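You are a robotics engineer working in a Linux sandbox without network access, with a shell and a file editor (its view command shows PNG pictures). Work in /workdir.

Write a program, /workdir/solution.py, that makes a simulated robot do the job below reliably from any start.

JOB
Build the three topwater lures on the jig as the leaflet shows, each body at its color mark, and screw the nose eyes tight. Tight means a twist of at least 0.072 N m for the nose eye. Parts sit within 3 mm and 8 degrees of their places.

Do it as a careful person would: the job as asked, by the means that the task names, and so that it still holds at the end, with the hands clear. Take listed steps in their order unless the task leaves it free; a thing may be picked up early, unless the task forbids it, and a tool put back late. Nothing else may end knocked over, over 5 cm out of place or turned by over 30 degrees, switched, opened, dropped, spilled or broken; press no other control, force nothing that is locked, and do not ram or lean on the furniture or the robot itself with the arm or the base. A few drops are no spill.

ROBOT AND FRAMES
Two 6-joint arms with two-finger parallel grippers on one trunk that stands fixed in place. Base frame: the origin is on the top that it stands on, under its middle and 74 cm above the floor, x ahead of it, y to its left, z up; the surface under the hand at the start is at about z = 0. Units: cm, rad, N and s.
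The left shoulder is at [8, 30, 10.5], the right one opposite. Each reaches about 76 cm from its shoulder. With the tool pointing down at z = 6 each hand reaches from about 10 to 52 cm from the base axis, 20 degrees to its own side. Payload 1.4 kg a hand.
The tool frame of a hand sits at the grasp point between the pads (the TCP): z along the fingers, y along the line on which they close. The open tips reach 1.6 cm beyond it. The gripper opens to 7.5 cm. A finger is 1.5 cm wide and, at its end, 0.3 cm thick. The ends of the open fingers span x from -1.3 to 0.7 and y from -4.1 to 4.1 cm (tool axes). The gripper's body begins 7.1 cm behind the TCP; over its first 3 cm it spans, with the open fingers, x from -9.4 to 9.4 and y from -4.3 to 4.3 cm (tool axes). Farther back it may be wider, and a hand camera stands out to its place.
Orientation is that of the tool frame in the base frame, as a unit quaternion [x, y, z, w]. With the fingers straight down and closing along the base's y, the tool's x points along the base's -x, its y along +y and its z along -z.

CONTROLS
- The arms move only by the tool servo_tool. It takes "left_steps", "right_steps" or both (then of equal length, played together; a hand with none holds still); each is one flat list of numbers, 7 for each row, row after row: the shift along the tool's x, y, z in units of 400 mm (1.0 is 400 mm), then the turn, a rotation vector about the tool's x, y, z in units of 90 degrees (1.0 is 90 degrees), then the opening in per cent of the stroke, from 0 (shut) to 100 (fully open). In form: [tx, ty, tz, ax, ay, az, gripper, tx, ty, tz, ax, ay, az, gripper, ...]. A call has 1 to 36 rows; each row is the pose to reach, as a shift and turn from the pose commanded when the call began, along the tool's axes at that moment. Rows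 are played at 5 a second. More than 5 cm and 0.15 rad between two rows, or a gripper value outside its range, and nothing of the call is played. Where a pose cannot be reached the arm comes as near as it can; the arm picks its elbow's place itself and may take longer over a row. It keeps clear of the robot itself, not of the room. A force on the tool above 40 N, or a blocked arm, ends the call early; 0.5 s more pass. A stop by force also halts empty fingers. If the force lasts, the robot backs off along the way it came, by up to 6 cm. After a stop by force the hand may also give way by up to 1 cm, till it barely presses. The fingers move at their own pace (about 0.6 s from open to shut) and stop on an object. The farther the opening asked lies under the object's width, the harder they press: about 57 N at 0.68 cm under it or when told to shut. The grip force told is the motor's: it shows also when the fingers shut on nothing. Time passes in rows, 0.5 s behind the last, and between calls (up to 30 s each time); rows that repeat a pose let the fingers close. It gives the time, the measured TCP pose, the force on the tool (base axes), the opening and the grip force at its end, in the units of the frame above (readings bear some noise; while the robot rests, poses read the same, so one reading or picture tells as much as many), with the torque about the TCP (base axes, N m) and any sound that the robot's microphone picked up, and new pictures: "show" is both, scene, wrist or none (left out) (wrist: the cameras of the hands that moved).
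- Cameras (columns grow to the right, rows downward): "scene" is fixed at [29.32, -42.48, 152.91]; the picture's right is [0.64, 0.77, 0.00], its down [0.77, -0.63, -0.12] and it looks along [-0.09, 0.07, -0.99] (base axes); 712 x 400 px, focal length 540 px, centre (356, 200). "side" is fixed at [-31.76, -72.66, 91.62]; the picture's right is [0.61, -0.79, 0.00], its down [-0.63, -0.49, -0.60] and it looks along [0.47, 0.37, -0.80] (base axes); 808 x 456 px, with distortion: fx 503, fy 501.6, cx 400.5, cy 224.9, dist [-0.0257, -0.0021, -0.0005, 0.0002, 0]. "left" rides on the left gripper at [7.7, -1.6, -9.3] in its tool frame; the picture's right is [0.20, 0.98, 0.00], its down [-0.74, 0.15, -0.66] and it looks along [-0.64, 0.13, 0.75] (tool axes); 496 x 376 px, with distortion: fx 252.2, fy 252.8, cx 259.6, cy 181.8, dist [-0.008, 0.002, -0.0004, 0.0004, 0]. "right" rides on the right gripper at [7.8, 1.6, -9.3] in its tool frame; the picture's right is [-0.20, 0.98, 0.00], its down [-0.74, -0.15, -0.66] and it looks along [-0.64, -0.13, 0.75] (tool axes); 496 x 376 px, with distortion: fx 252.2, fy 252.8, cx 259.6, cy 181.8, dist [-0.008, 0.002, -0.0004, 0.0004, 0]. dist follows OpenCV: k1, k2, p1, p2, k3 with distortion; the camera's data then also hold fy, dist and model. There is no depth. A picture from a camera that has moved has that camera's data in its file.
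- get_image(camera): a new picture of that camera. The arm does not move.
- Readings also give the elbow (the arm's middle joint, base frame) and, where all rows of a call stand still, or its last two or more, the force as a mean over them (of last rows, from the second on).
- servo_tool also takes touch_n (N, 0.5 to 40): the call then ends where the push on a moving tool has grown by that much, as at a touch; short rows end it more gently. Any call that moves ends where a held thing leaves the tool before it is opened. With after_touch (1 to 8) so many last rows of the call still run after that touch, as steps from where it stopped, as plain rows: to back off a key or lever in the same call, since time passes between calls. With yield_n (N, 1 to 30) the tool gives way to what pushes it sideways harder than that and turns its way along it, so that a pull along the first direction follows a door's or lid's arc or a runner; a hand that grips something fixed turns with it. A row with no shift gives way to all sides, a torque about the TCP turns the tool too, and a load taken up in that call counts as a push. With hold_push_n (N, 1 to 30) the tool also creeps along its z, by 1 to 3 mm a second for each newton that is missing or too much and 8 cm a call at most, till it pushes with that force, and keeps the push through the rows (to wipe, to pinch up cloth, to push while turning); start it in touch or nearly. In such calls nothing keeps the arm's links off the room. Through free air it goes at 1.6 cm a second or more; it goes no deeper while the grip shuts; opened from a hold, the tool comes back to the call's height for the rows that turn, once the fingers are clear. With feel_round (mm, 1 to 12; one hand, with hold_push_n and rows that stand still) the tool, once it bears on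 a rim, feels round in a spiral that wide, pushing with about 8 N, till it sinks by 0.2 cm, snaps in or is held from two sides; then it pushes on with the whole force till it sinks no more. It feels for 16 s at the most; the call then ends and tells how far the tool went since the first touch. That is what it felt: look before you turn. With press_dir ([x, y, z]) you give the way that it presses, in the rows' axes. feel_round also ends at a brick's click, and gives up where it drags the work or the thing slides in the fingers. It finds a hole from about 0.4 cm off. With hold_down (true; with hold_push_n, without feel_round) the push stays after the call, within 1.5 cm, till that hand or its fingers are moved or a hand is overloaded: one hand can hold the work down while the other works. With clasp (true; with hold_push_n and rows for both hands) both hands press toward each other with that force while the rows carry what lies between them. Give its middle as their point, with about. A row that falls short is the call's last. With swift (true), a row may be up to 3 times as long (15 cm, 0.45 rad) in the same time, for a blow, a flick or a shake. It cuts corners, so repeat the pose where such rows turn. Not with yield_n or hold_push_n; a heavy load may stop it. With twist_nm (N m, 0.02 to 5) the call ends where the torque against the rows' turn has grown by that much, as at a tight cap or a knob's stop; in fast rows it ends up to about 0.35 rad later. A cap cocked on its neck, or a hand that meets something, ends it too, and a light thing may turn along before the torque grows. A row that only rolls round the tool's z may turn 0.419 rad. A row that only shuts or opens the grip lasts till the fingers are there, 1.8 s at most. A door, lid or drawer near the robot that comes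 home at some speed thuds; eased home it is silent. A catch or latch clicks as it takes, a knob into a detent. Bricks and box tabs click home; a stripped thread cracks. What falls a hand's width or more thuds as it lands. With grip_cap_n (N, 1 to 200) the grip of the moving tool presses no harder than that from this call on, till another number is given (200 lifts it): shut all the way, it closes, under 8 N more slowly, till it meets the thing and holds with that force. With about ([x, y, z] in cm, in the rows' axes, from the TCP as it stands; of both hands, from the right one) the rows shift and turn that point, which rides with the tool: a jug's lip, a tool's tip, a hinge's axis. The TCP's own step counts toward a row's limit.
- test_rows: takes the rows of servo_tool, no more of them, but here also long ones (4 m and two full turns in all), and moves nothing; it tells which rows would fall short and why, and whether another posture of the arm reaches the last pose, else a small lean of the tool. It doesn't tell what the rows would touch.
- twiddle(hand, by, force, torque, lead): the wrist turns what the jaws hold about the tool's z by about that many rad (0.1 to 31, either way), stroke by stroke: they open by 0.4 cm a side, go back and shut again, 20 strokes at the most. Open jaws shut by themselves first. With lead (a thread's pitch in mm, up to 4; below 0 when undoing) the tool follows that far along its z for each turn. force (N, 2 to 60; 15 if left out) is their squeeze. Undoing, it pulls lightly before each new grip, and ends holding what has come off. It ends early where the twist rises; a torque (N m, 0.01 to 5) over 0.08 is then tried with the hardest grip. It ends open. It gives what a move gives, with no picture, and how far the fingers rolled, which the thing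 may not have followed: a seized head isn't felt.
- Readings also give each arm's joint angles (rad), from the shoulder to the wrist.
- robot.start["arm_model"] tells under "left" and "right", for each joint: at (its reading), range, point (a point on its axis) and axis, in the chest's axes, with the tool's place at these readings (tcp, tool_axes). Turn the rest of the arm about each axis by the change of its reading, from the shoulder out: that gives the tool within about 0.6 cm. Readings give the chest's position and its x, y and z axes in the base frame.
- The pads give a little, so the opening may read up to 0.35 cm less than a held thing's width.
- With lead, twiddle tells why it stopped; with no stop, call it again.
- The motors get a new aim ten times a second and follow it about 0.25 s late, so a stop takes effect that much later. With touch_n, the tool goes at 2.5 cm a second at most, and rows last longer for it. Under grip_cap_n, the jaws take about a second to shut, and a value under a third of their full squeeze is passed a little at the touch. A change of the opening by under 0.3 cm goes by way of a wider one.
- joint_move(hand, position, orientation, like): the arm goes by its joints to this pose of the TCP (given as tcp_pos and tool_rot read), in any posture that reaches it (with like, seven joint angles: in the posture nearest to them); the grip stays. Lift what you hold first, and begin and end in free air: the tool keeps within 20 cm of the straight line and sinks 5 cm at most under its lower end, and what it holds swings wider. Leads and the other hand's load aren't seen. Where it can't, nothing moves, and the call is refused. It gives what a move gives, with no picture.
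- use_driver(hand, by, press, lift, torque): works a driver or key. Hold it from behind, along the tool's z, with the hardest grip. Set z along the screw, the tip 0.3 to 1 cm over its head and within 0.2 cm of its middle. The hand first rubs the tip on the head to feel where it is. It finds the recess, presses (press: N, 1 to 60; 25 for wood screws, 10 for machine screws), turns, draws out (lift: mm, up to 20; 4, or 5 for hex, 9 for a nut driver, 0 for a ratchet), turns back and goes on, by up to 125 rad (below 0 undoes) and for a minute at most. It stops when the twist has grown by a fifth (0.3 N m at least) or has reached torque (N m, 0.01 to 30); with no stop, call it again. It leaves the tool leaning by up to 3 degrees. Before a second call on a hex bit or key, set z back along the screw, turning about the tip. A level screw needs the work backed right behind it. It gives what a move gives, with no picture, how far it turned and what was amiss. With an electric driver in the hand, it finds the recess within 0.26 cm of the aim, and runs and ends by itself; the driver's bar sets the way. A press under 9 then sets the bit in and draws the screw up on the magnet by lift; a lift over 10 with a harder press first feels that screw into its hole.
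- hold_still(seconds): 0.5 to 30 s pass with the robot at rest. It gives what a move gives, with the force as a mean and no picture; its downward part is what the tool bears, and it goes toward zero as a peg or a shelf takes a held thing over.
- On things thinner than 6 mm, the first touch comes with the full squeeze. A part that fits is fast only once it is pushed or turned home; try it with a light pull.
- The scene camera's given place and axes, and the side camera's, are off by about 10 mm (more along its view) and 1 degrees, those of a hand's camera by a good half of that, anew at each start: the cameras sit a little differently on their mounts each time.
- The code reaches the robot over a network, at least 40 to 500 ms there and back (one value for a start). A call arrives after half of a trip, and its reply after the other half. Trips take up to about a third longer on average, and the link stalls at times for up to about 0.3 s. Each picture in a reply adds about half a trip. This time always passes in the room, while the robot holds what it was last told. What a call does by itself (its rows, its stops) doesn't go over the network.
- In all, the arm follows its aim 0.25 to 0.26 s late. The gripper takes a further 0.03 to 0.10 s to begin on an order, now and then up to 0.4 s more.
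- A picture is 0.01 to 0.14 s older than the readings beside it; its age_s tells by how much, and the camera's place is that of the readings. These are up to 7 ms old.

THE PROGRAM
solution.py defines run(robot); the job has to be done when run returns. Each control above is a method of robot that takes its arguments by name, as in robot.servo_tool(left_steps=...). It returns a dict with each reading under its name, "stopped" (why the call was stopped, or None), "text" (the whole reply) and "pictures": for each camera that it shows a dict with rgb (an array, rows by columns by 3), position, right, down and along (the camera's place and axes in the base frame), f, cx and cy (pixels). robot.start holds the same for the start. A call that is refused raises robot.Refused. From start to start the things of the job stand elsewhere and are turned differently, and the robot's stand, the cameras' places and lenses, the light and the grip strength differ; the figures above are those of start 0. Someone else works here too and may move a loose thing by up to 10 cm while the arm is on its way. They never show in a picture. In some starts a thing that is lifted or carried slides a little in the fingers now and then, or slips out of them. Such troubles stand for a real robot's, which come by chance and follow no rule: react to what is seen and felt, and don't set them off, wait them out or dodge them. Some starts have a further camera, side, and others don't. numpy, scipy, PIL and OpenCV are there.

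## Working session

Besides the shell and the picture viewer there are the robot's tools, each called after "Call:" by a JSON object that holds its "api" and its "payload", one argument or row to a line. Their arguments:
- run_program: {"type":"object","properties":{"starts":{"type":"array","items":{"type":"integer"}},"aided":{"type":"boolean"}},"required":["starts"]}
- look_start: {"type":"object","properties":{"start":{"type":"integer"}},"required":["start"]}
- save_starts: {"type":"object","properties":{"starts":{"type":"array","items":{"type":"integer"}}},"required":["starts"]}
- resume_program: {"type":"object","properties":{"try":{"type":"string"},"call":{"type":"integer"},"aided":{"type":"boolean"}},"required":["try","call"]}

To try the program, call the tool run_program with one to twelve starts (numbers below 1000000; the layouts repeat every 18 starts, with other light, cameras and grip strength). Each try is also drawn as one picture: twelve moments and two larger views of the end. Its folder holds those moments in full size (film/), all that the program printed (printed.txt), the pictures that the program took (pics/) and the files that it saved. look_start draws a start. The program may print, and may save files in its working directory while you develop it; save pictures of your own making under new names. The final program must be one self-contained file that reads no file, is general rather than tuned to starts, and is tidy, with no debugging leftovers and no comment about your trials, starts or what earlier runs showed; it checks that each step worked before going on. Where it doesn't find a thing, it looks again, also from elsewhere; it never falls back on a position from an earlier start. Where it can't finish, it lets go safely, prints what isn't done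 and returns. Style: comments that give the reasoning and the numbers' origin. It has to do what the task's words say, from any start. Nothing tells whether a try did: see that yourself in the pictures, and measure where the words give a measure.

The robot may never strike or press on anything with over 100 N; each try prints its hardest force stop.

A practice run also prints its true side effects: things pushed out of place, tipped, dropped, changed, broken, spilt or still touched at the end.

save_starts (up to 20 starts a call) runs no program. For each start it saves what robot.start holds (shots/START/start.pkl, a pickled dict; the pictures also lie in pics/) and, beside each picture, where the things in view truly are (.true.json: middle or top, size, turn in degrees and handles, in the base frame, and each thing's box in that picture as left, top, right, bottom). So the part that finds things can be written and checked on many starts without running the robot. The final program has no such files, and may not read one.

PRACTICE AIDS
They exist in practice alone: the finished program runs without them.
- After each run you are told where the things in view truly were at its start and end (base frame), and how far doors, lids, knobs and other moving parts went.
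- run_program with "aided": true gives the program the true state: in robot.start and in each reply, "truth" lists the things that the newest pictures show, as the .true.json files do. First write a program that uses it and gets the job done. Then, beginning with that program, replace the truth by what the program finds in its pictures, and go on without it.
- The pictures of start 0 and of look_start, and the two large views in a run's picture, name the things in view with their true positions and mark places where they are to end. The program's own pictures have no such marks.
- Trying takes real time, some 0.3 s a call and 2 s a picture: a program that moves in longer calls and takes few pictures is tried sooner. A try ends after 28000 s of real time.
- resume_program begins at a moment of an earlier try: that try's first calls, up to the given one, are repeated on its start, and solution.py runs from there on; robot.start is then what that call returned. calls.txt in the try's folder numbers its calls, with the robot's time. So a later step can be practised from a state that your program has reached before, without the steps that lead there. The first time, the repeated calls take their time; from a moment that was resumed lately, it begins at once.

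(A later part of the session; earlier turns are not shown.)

View /workdir/pics/m_scene0.png

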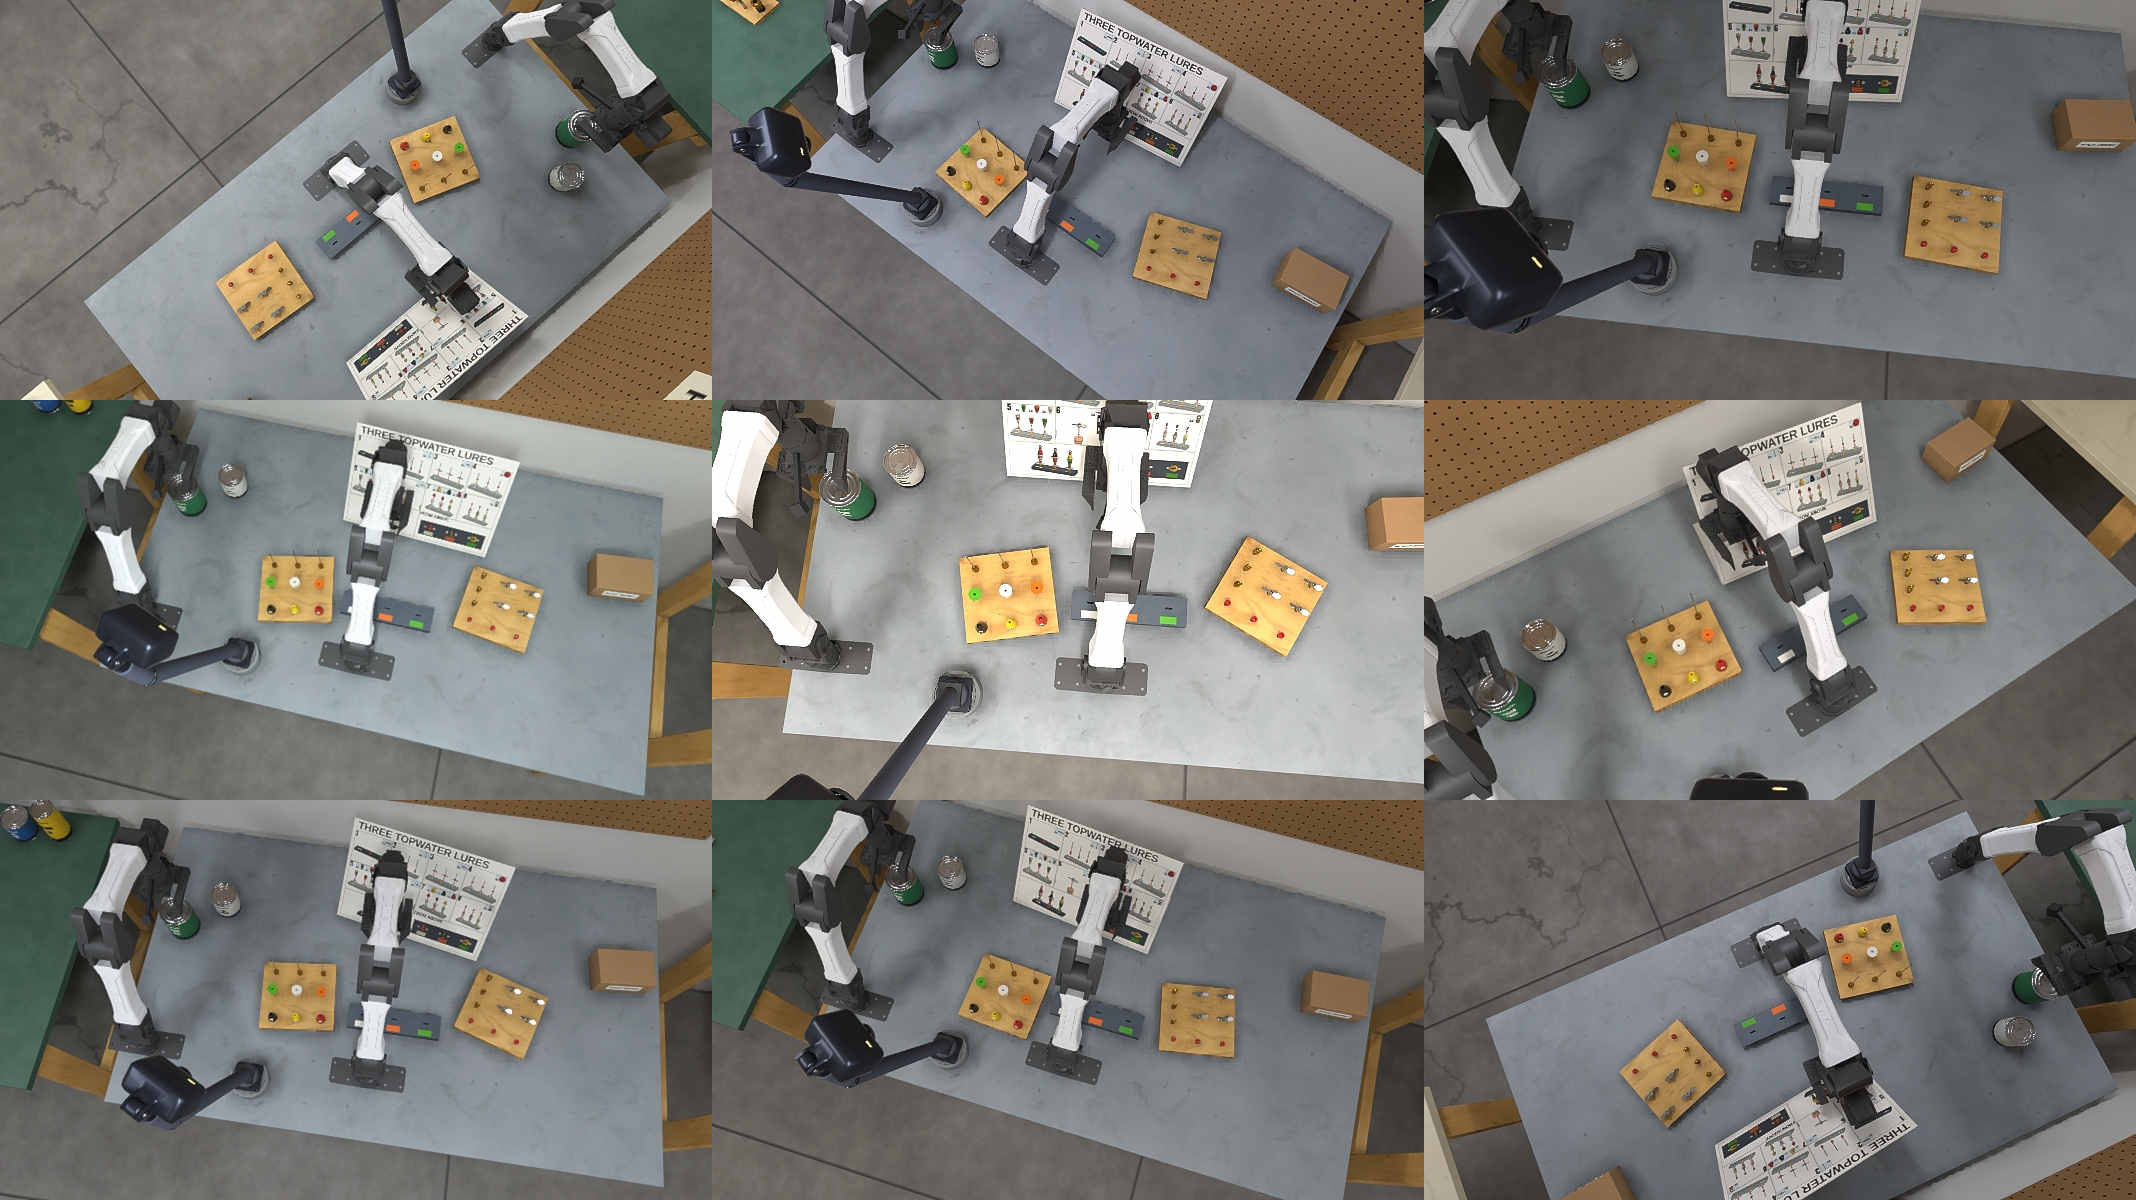

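View /workdir/pics/m_scene1.png

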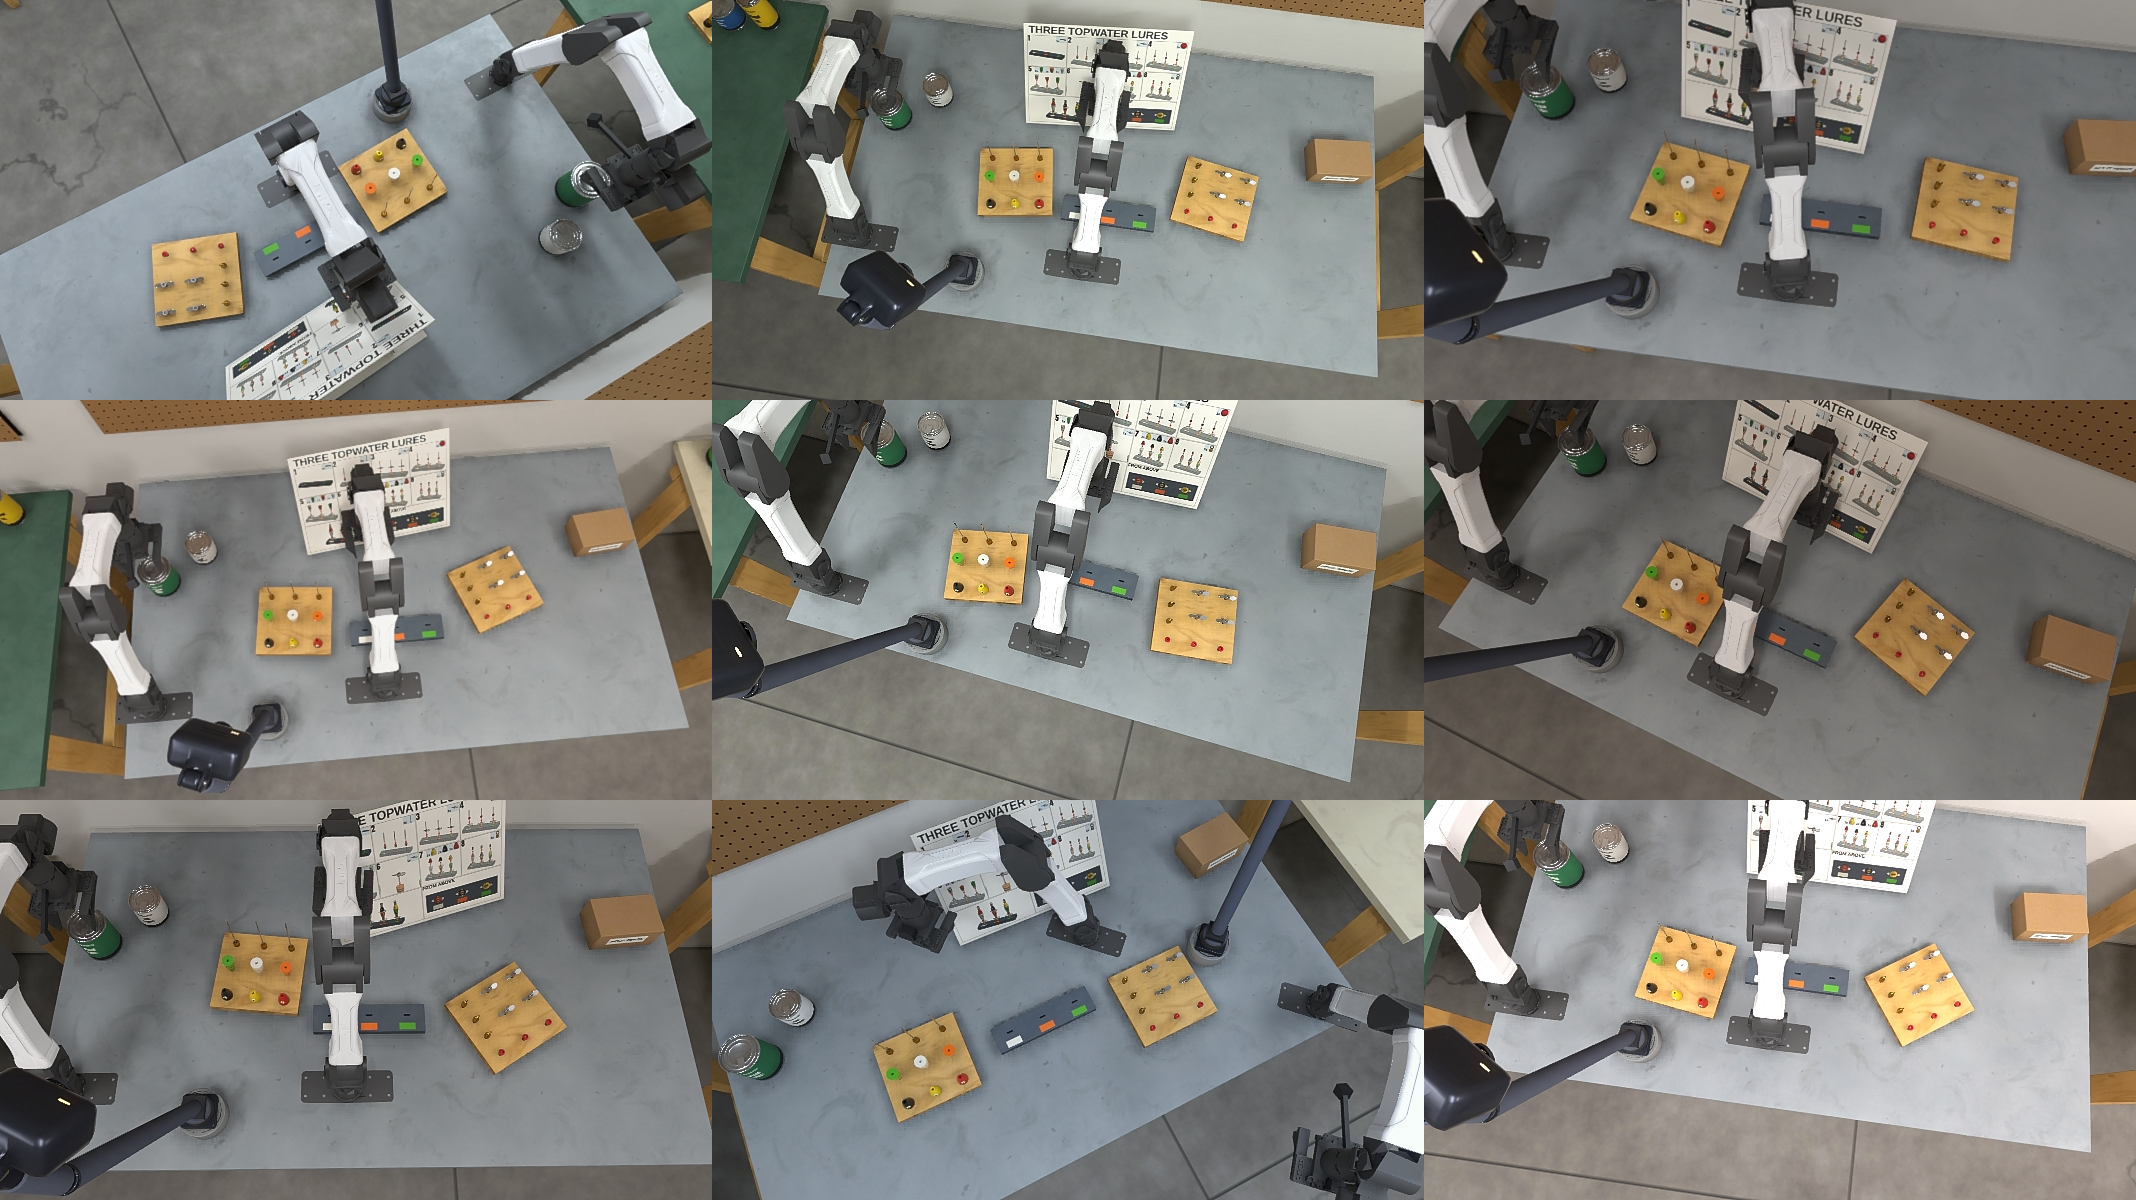

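```bash
mkdir -p /workdir/dev; cd /workdir; cat > dev/base0.py <<'EOF'
import numpy as np, cv2, pickle
from scipy.spatial.transform import Rotation as Rot
def down(yaw=0, pitch=0):
    R0=np.array([[-1,0,0],[0,1,0],[0,0,-1.]])
    return Rot.from_euler('z',yaw,degrees=True).as_matrix()@Rot.from_euler('y',-pitch,degrees=True).as_matrix()@R0
class Arm:
    def __init__(s,robot,h='right'):
        s.r=robot;s.h=h;s.last=robot.start
        s.p=np.array(s.last[h+'_tcp_pos'],float);s.R=Rot.from_quat(s.last[h+'_tool_rot']).as_matrix();s.g=100
    def go(s,p,R=None,g=None,show=None,step=3.0,hold=1,**kw):
        R=s.R if R is None else R; g=s.g if g is None else g
        d=s.R.T@(np.array(p,float)-s.p); w=Rot.from_matrix(s.R.T@R).as_rotvec()
        n=int(max(1,np.ceil(np.linalg.norm(d)/step),np.ceil(np.linalg.norm(w)/0.12)))
        rows=[]
        for i in list(range(1,n+1))+[n]*hold: rows+= list(d*i/n/40)+list(w*i/n/(np.pi/2))+[g]
        a={s.h+'_steps':[float(x) for x in rows]}
        if show: a['show']=show
        s.last=s.r.servo_tool(**a,**kw); s.p=np.array(p,float);s.R=R;s.g=g
        print('cmd',np.round(p,2),np.round(Rot.from_matrix(R).as_quat(),3)); print(s.last['text'])
        return s.last
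EOF
cat dev/base0.py > solution.py; cat >> solution.py <<'EOF'
def run(robot):
    a=Arm(robot)
    a.go([36,-30,22],down(0,20),show='both')
    a.go([40,-24,22],down(0,20),show='wrist')
    a.go([40,-40,22],down(0,20),show='wrist')
    a.go([44,-42,22],down(0,20),show='wrist')
    a.go([44,-32,22],down(0,20),show='wrist')
    a.go([44,-22,22],down(0,20),show='wrist')
    a.go([42,-22,12],down(0,10),show='wrist')
    a.go([42,-32,12],down(0,10),show='wrist')
    a.go([42,-42,12],down(0,10),show='wrist')
    a.go([28,-35,18],down(0,-20),show='wrist')
    a.go([24,-35,8],down(0,0),show='wrist')
    a.go([22,-62,14],down(-60,0),show='wrist')
    a.go([22,-66,8],down(-60,0),show='both')
    a.go([22,-60,22],down(-60,0))
    a.go([24,-12,22],down(45,0),show='both')
    a.go([22,-12,16],down(45,0),show='wrist')
EOF
```

```text
(no output)
```

Call:
{"api": "run_program", "payload": {
  "starts": [0],
  "aided": true
}}

```text
start 0: the program ran to its end; ended at 31 s after 16 calls; force stops 0; side effects: tl shaft1 is still touched; picture: runs/003_start0/film.png
truly, at the start (base frame, cm): lure jig middle [21.0, -35.0, 1.1], turned -90.0 degrees; lure shaft middle [29.9, -2.9, 7.2], turned -109.0 degrees; propeller middle [19.5, -66.6, 3.2], turned -95.0 degrees; red bead middle [13.1, -59.4, 3.3], turned -95.0 degrees; white lure body middle [21.6, -6.9, 4.3], turned -109.0 degrees; red lure head middle [13.4, -11.0, 3.4], turned -109.0 degrees; lure shaft middle [27.8, -9.1, 7.2], turned -109.0 degrees; propeller middle [18.9, -73.4, 3.2], turned -95.0 degrees; red bead middle [12.5, -65.8, 3.3], turned -95.0 degrees; orange lure body middle [19.5, -13.1, 3.8], turned -109.0 degrees; propeller middle [25.8, -67.2, 3.2], turned -95.0 degrees;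 black lure head middle [17.6, 1.3, 3.4], turned -109.0 degrees; lure shaft middle [25.6, -15.2, 7.2], turned -109.0 degrees; propeller middle [25.2, -74.0, 3.2], turned -95.0 degrees; red bead middle [12.0, -72.3, 3.3], turned -95.0 degrees; green lure body middle [23.7, -0.8, 4.3], turned -109.0 degrees
truly, at the end (base frame, cm): lure jig middle [21.0, -35.0, 1.1], turned -90.0 degrees; lure shaft middle [29.9, -2.9, 7.2], turned -109.0 degrees; propeller middle [19.5, -66.6, 3.2], turned -95.0 degrees; red bead middle [13.1, -59.4, 3.3], turned -95.0 degrees; white lure body middle [21.6, -6.9, 4.3], turned -109.0 degrees; red lure head middle [13.4, -11.0, 3.4], turned -109.0 degrees; lure shaft middle [27.5, -9.0, 7.2], turned -109.0 degrees; propeller middle [18.9, -73.4, 3.2], turned -95.0 degrees; red bead middle [12.5, -65.8, 3.3], turned -95.0 degrees; orange lure body middle [19.5, -13.1, 3.8], turned -109.0 degrees; propeller middle [25.8, -67.2, 3.2], turned -95.0 degrees; black lure head middle [17.6, 1.3, 3.4], turned -109.0 degrees; lure shaft middle [25.6, -15.2, 7.2], turned -109.0 degrees; propeller middle [25.2, -74.0, 3.2], turned -95.0 degrees; red bead middle [12.0, -72.3, 3.3], turned -95.0 degrees; green lure body middle [23.7, -0.8, 4.3], turned -109.0 degrees
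0.866 0.    0.   ]
time: 25.1
left_tcp_pos: [39.83, 29.45, 11.8]
left_tool_rot: [-0.002, 1.0, -0.006, -0.001]
left_force: [-0.7, -0.3, 0.2]
left_moment: [-0.01, 0.03, -0.01]
left_width: 7.49
left_grip_force: 0.0
left_joint angles: [0.009, 0.433, 0.0, 1.325, 1.388, 1.559, 0.012]
left_elbow: [19.11, 30.0, 34.51]
right_tcp_pos: [28.38, -63.78, 15.27]
right_tool_rot: [0.497, 0.859, 0.065, 0.107]
right_force: [-0.2, 1.6, -2.4]
right_moment: [-0.08, 0.0, -0.06]
right_width: 7.5
right_grip_force: 0.0
right_joint angles: [-1.075, 0.649, 0.0, 0.85, 1.525, 1.349, -0.012]
right_elbow: [14.48, -46.03, 31.47]
right hand out of reach, approached as far as the arm can: row 6 (row 6: joint 4 at its end (1 is at the shoulder); short by 1.0 cm and 0.0 rad)
right joints allow a turn about the tool's z of: [2.094, -2.094]
chest position: [-0.0, 0.01, 10.5]
chest axes: [[1.0, 0.0, 0.0], [0.0, 1.0, 0.0], [0.0, 0.0, 1.0]]
cmd [ 24 -12  22] [-0.383  0.924  0.     0.   ]
time: 29.4
left_tcp_pos: [39.83, 29.45, 11.8]
left_tool_rot: [-0.002, 1.0, -0.006, -0.001]
left_force: [-0.7, 0.9, -0.4]
left_moment: [0.02, 0.0, 0.04]
left_width: 7.49
left_grip_force: 0.1
left_joint angles: [0.009, 0.433, 0.0, 1.325, 1.388, 1.559, 0.012]
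left_elbow: [19.11, 30.0, 34.51]
right_tcp_pos: [30.12, -15.76, 16.25]
right_tool_rot: [-0.38, 0.915, -0.048, 0.124]
right_force: [-1.9, -2.5, -3.3]
right_moment: [0.11, -0.04, 0.04]
right_width: 7.5
right_grip_force: 0.0
right_joint angles: [0.649, -0.003, 0.0, 1.676, 1.25, 1.726, -0.154]
right_elbow: [7.37, -28.65, 36.94]
right joints allow a turn about the tool's z of: [2.269, -1.92]
chest position: [-0.0, 0.01, 10.5]
chest axes: [[1.0, 0.0, 0.0], [0.0, 1.0, 0.0], [0.0, 0.0, 1.0]]
cmd [ 22 -12  16] [-0.383  0.924  0.     0.   ]
time: 31.0
left_tcp_pos: [39.83, 29.45, 11.8]
left_tool_rot: [-0.002, 1.0, -0.006, -0.001]
left_force: [-0.3, -0.5, -0.4]
left_moment: [0.0, 0.01, 0.0]
left_width: 7.49
left_grip_force: 0.0
left_joint angles: [0.009, 0.433, 0.0, 1.325, 1.388, 1.559, 0.012]
left_elbow: [19.11, 30.0, 34.51]
right_tcp_pos: [29.81, -15.71, 10.06]
right_tool_rot: [-0.381, 0.915, -0.049, 0.119]
right_force: [2.4, 1.6, 2.1]
right_moment: [-0.02, 0.08, 0.06]
right_width: 7.5
right_grip_force: 0.0
right_joint angles: [0.656, -0.003, 0.0, 1.923, 1.014, 1.728, -0.148]
right_elbow: [7.37, -28.65, 36.94]
right joints allow a turn about the tool's z of: [2.269, -1.92]
chest position: [-0.0, 0.01, 10.5]
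chest axes: [[1.0, 0.0, 0.0], [0.0, 1.0, 0.0], [0.0, 0.0, 1.0]]
```

```bash
cd /workdir/runs/003_start0; ls . pics film; grep -v -E '^(left|chest|right_(mom|wid|grip|elb))' printed.txt; cat calls.txt
```

```text
.:
calls.txt
film
film.png
pics
printed.txt
solution.py

film:
00_0s.png
01_2s.png
02_2s.png
03_7s.png
04_12s.png
05_12s.png
06_19s.png
07_19s.png
08_23s.png
09_29s.png
10_29s.png
11_31s.png

pics:
000_left.json
000_left.png
000_right.json
000_right.png
000_scene.json
000_scene.png
000_side.json
000_side.png
001_right.json
001_right.png
001_scene.json
001_scene.png
002_right.json
002_right.png
003_right.json
003_right.png
004_right.json
004_right.png
006_right.json
006_right.png
007_right.json
007_right.png
008_right.json
008_right.png
010_right.json
010_right.png
011_right.json
011_right.png
012_right.json
012_right.png
013_right.json
013_right.png
015_right.json
015_right.png
016_right.json
016_right.png
016_scene.json
016_scene.png
018_right.json
018_right.png
018_scene.json
018_scene.png
019_right.json
019_right.png
cmd [ 36 -30  22] [0.    0.985 0.    0.174]
time: 1.7
right_tcp_pos: [35.99, -29.77, 22.03]
right_tool_rot: [-0.001, 0.985, 0.005, 0.171]
right_force: [1.4, 0.2, 1.1]
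right_joint angles: [0.002, 0.021, 0.0, 1.414, 1.363, 1.56, 0.002]
right joints allow a turn about the tool's z of: [2.094, -2.094]
cmd [ 40 -24  22] [0.    0.985 0.    0.174]
time: 3.3
right_tcp_pos: [39.88, -23.95, 22.09]
right_tool_rot: [-0.005, 0.984, 0.006, 0.178]
right_force: [-4.5, -2.2, -4.4]
right_joint angles: [0.18, 0.183, 0.0, 1.232, 1.37, 1.62, 0.161]
right joints allow a turn about the tool's z of: [1.92, -2.269]
cmd [ 40 -40  22] [0.    0.985 0.    0.174]
time: 5.4
right_tcp_pos: [40.0, -40.09, 22.17]
right_tool_rot: [0.002, 0.984, -0.005, 0.177]
right_force: [-4.7, 2.6, -4.9]
right_joint angles: [-0.297, 0.237, 0.0, 1.164, 1.396, 1.478, -0.278]
right joints allow a turn about the tool's z of: [2.443, -1.745]
cmd [ 44 -42  22] [0.    0.985 0.    0.174]
time: 6.7
right_tcp_pos: [43.92, -41.88, 22.19]
right_tool_rot: [0.001, 0.984, -0.005, 0.178]
right_force: [-4.4, 2.5, -3.3]
right_joint angles: [-0.312, 0.443, 0.0, 0.876, 1.477, 1.473, -0.293]
right joints allow a turn about the tool's z of: [2.443, -1.745]
cmd [ 44 -32  22] [0.    0.985 0.    0.174]
time: 8.6
right_tcp_pos: [44.06, -31.87, 21.52]
right_tool_rot: [-0.005, 0.986, 0.005, 0.166]
right_force: [-2.3, -0.5, -1.7]
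right_joint angles: [-0.054, 0.37, 0.0, 1.011, 1.431, 1.541, -0.059]
right joints allow a turn about the tool's z of: [2.094, -2.094]
cmd [ 44 -22  22] [0.    0.985 0.    0.174]
time: 10.3
right_tcp_pos: [44.03, -21.96, 22.27]
right_tool_rot: [-0.005, 0.984, 0.006, 0.177]
right_force: [-5.4, -1.6, -4.8]
right_joint angles: [0.213, 0.396, 0.0, 0.941, 1.452, 1.632, 0.19]
right joints allow a turn about the tool's z of: [1.92, -2.269]
cmd [ 42 -22  12] [0.    0.996 0.    0.087]
time: 12.0
right_tcp_pos: [42.14, -22.1, 12.43]
right_tool_rot: [-0.003, 0.996, -0.004, 0.089]
right_force: [2.1, 0.4, 2.5]
right_joint angles: [0.211, 0.386, 0.0, 1.351, 1.232, 1.616, 0.202]
right joints allow a turn about the tool's z of: [1.92, -2.269]
cmd [ 42 -32  12] [0.    0.996 0.    0.087]
time: 13.7
right_tcp_pos: [42.05, -32.13, 11.78]
right_tool_rot: [0.004, 0.997, -0.006, 0.079]
right_force: [4.1, -0.6, 0.6]
right_joint angles: [-0.052, 0.365, 0.0, 1.405, 1.211, 1.574, -0.045]
right joints allow a turn about the tool's z of: [2.094, -2.094]
cmd [ 42 -42  12] [0.    0.996 0.    0.087]
time: 15.4
right_tcp_pos: [41.78, -41.97, 12.15]
right_tool_rot: [0.002, 0.996, -0.007, 0.09]
right_force: [-5.3, 2.1, -3.1]
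right_joint angles: [-0.305, 0.41, 0.0, 1.328, 1.229, 1.532, -0.297]
right joints allow a turn about the tool's z of: [2.443, -1.745]
cmd [ 28 -35  18] [ 0.     0.985  0.    -0.174]
time: 17.0
right_tcp_pos: [35.17, -38.48, 14.35]
right_tool_rot: [-0.002, 0.999, 0.003, -0.041]
right_force: [5.2, -1.6, 0.1]
right_joint angles: [-0.241, 0.368, 0.0, 1.33, 1.524, 1.583, -0.243]
right hand out of reach, approached as far as the arm can: row 4 (row 4: joint 4 at its end (1 is at the shoulder); short by 2.8 cm and 0.087 rad)
right joints allow a turn about the tool's z of: [2.443, -1.745]
cmd [ 24 -35   8] [0. 1. 0. 0.]
time: 18.7
right_tcp_pos: [33.84, -38.78, 3.98]
right_tool_rot: [0.002, 0.992, -0.001, 0.125]
right_force: [3.4, 0.4, 0.9]
right_joint angles: [-0.304, 0.066, 0.0, 2.087, 0.745, 1.499, -0.29]
right joints allow a turn about the tool's z of: [2.443, -1.745]
cmd [ 22 -62  14] [0.5   0.866 0.    0.   ]
time: 21.6
right_tcp_pos: [29.99, -65.44, 9.48]
right_tool_rot: [0.489, 0.862, 0.06, 0.117]
right_force: [-3.5, 6.5, -2.5]
right_joint angles: [-1.061, 0.677, 0.0, 1.038, 1.283, 1.347, -0.012]
right joints allow a turn about the tool's z of: [2.094, -2.094]
cmd [ 22 -66   8] [0.5   0.866 0.    0.   ]
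time: 23.1
right_tcp_pos: [31.56, -69.2, 4.86]
right_tool_rot: [0.492, 0.861, 0.062, 0.114]
right_force: [-1.3, 3.8, 1.7]
right_joint angles: [-1.07, 0.904, 0.0, 0.826, 1.279, 1.347, -0.016]
right joints allow a turn about the tool's z of: [2.094, -2.094]
cmd [ 22 -60  22] [0.5   0.866 0.    0.   ]
time: 25.1
right_tcp_pos: [28.38, -63.78, 15.27]
right_tool_rot: [0.497, 0.859, 0.065, 0.107]
right_force: [-0.2, 1.6, -2.4]
right_joint angles: [-1.075, 0.649, 0.0, 0.85, 1.525, 1.349, -0.012]
right hand out of reach, approached as far as the arm can: row 6 (row 6: joint 4 at its end (1 is at the shoulder); short by 1.0 cm and 0.0 rad)
right joints allow a turn about the tool's z of: [2.094, -2.094]
cmd [ 24 -12  22] [-0.383  0.924  0.     0.   ]
time: 29.4
right_tcp_pos: [30.12, -15.76, 16.25]
right_tool_rot: [-0.38, 0.915, -0.048, 0.124]
right_force: [-1.9, -2.5, -3.3]
right_joint angles: [0.649, -0.003, 0.0, 1.676, 1.25, 1.726, -0.154]
right joints allow a turn about the tool's z of: [2.269, -1.92]
cmd [ 22 -12  16] [-0.383  0.924  0.     0.   ]
time: 31.0
right_tcp_pos: [29.81, -15.71, 10.06]
right_tool_rot: [-0.381, 0.915, -0.049, 0.119]
right_force: [2.4, 1.6, 2.1]
right_joint angles: [0.656, -0.003, 0.0, 1.923, 1.014, 1.728, -0.148]
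right joints allow a turn about the tool's z of: [2.269, -1.92]
1 1.7 s servo_tool
2 3.3 s servo_tool
3 5.4 s servo_tool
4 6.7 s servo_tool
5 8.6 s servo_tool
6 10.3 s servo_tool
7 12.0 s servo_tool
8 13.7 s servo_tool
9 15.4 s servo_tool
10 17.0 s servo_tool
11 18.7 s servo_tool
12 21.6 s servo_tool
13 23.1 s servo_tool
14 25.1 s servo_tool
15 29.4 s servo_tool
16 31.0 s servo_tool
```

View /workdir/runs/003_start0/film.png

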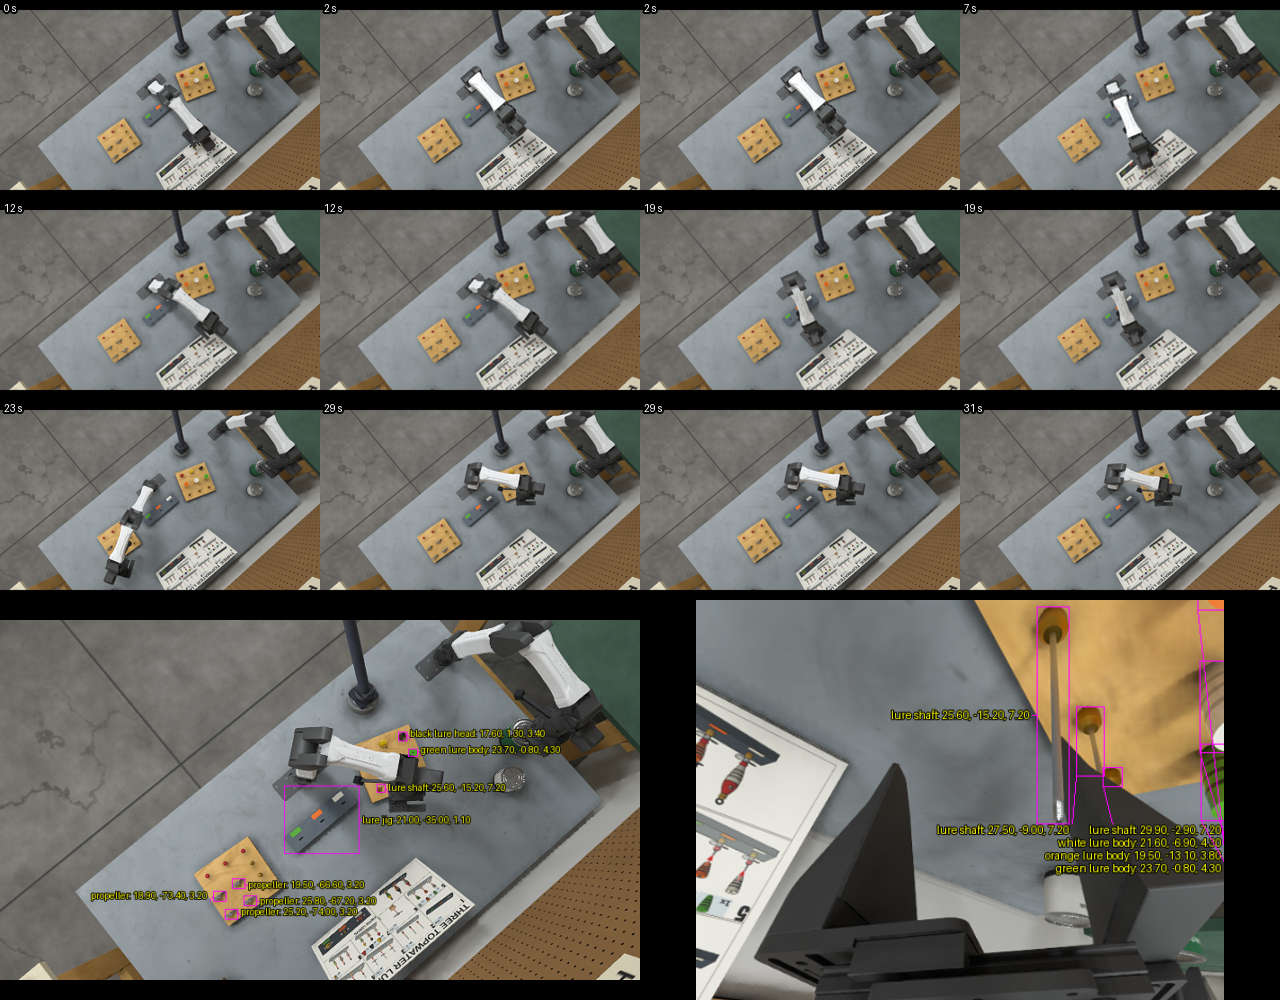

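```bash
cd /workdir; cat > dev/mont.py <<'EOF'
import sys
from PIL import Image, ImageDraw
def mont(files,out,cols=3,scale=1.0,rot=True,crop=None):
    ims=[]
    for f in files:
        im=Image.open(f).convert('RGB')
        if crop: im=im.crop(crop)
        if rot: im=im.rotate(180)
        im=im.resize((int(im.width*scale),int(im.height*scale)),Image.LANCZOS)
        ImageDraw.Draw(im).text((3,3),f.split('/')[-1],fill=(255,255,0))
        ims.append(im)
    w=max(i.width for i in ims);h=max(i.height for i in ims)
    W=Image.new('RGB',(w*min(cols,len(ims)),h*((len(ims)+cols-1)//cols)))
    for i,im in enumerate(ims): W.paste(im,(w*(i%cols),h*(i//cols)))
    W.save(out)
if __name__=='__main__':
    mont(sys.argv[4:],sys.argv[1],int(sys.argv[2]),float(sys.argv[3]))
EOF
P=runs/003_start0/pics; python3 dev/mont.py pics/a.png 2 2 $P/001_right.png $P/003_right.png $P/004_right.png $P/006_right.png; python3 dev/mont.py pics/b.png 2 2 $P/007_right.png $P/008_right.png $P/010_right.png $P/011_right.png
```

```text
(no output)
```

View /workdir/pics/a.png

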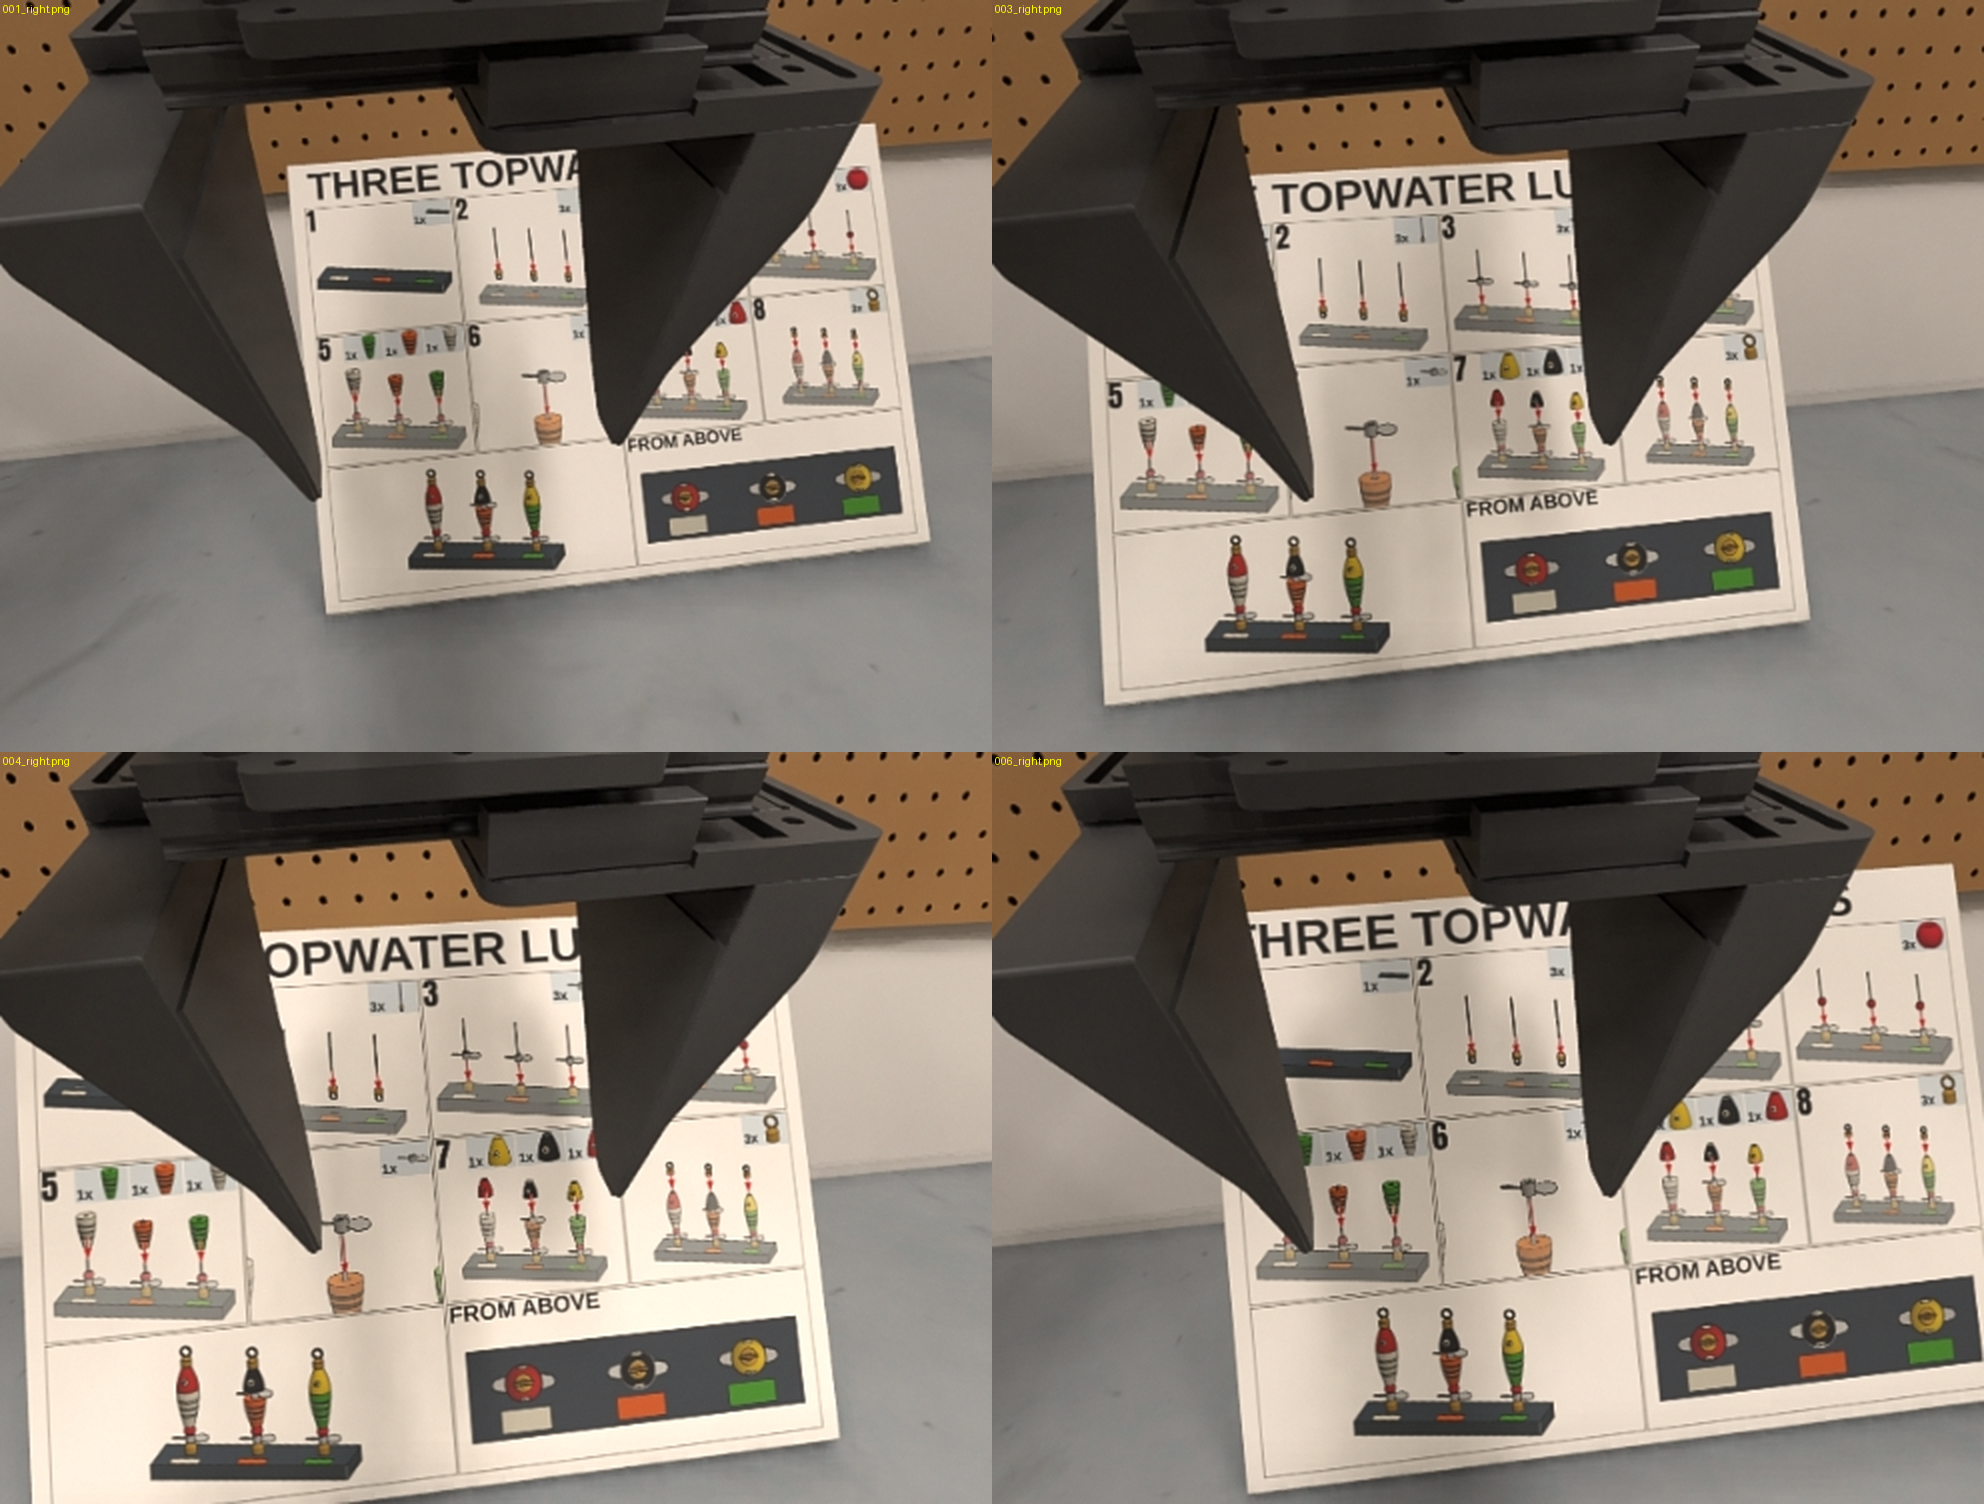

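```bash
cd /workdir; P=runs/003_start0/pics; python3 dev/mont.py pics/a.png 2 2 $P/015_right.png $P/016_right.png $P/018_right.png $P/019_right.png; python3 - <<'EOF'
from PIL import Image
P='runs/003_start0/pics'
a=Image.open(P+'/011_right.png').rotate(180); b=Image.open(P+'/010_right.png').rotate(180); c=Image.open(P+'/008_right.png').rotate(180)
W=Image.new('RGB',(496*3,376))
for i,x in enumerate([c,b,a]): W.paste(x,(496*i,0))
W.resize((496*4,501),Image.LANCZOS).save('pics/b.png')
EOF
```

```text
(no output)
```

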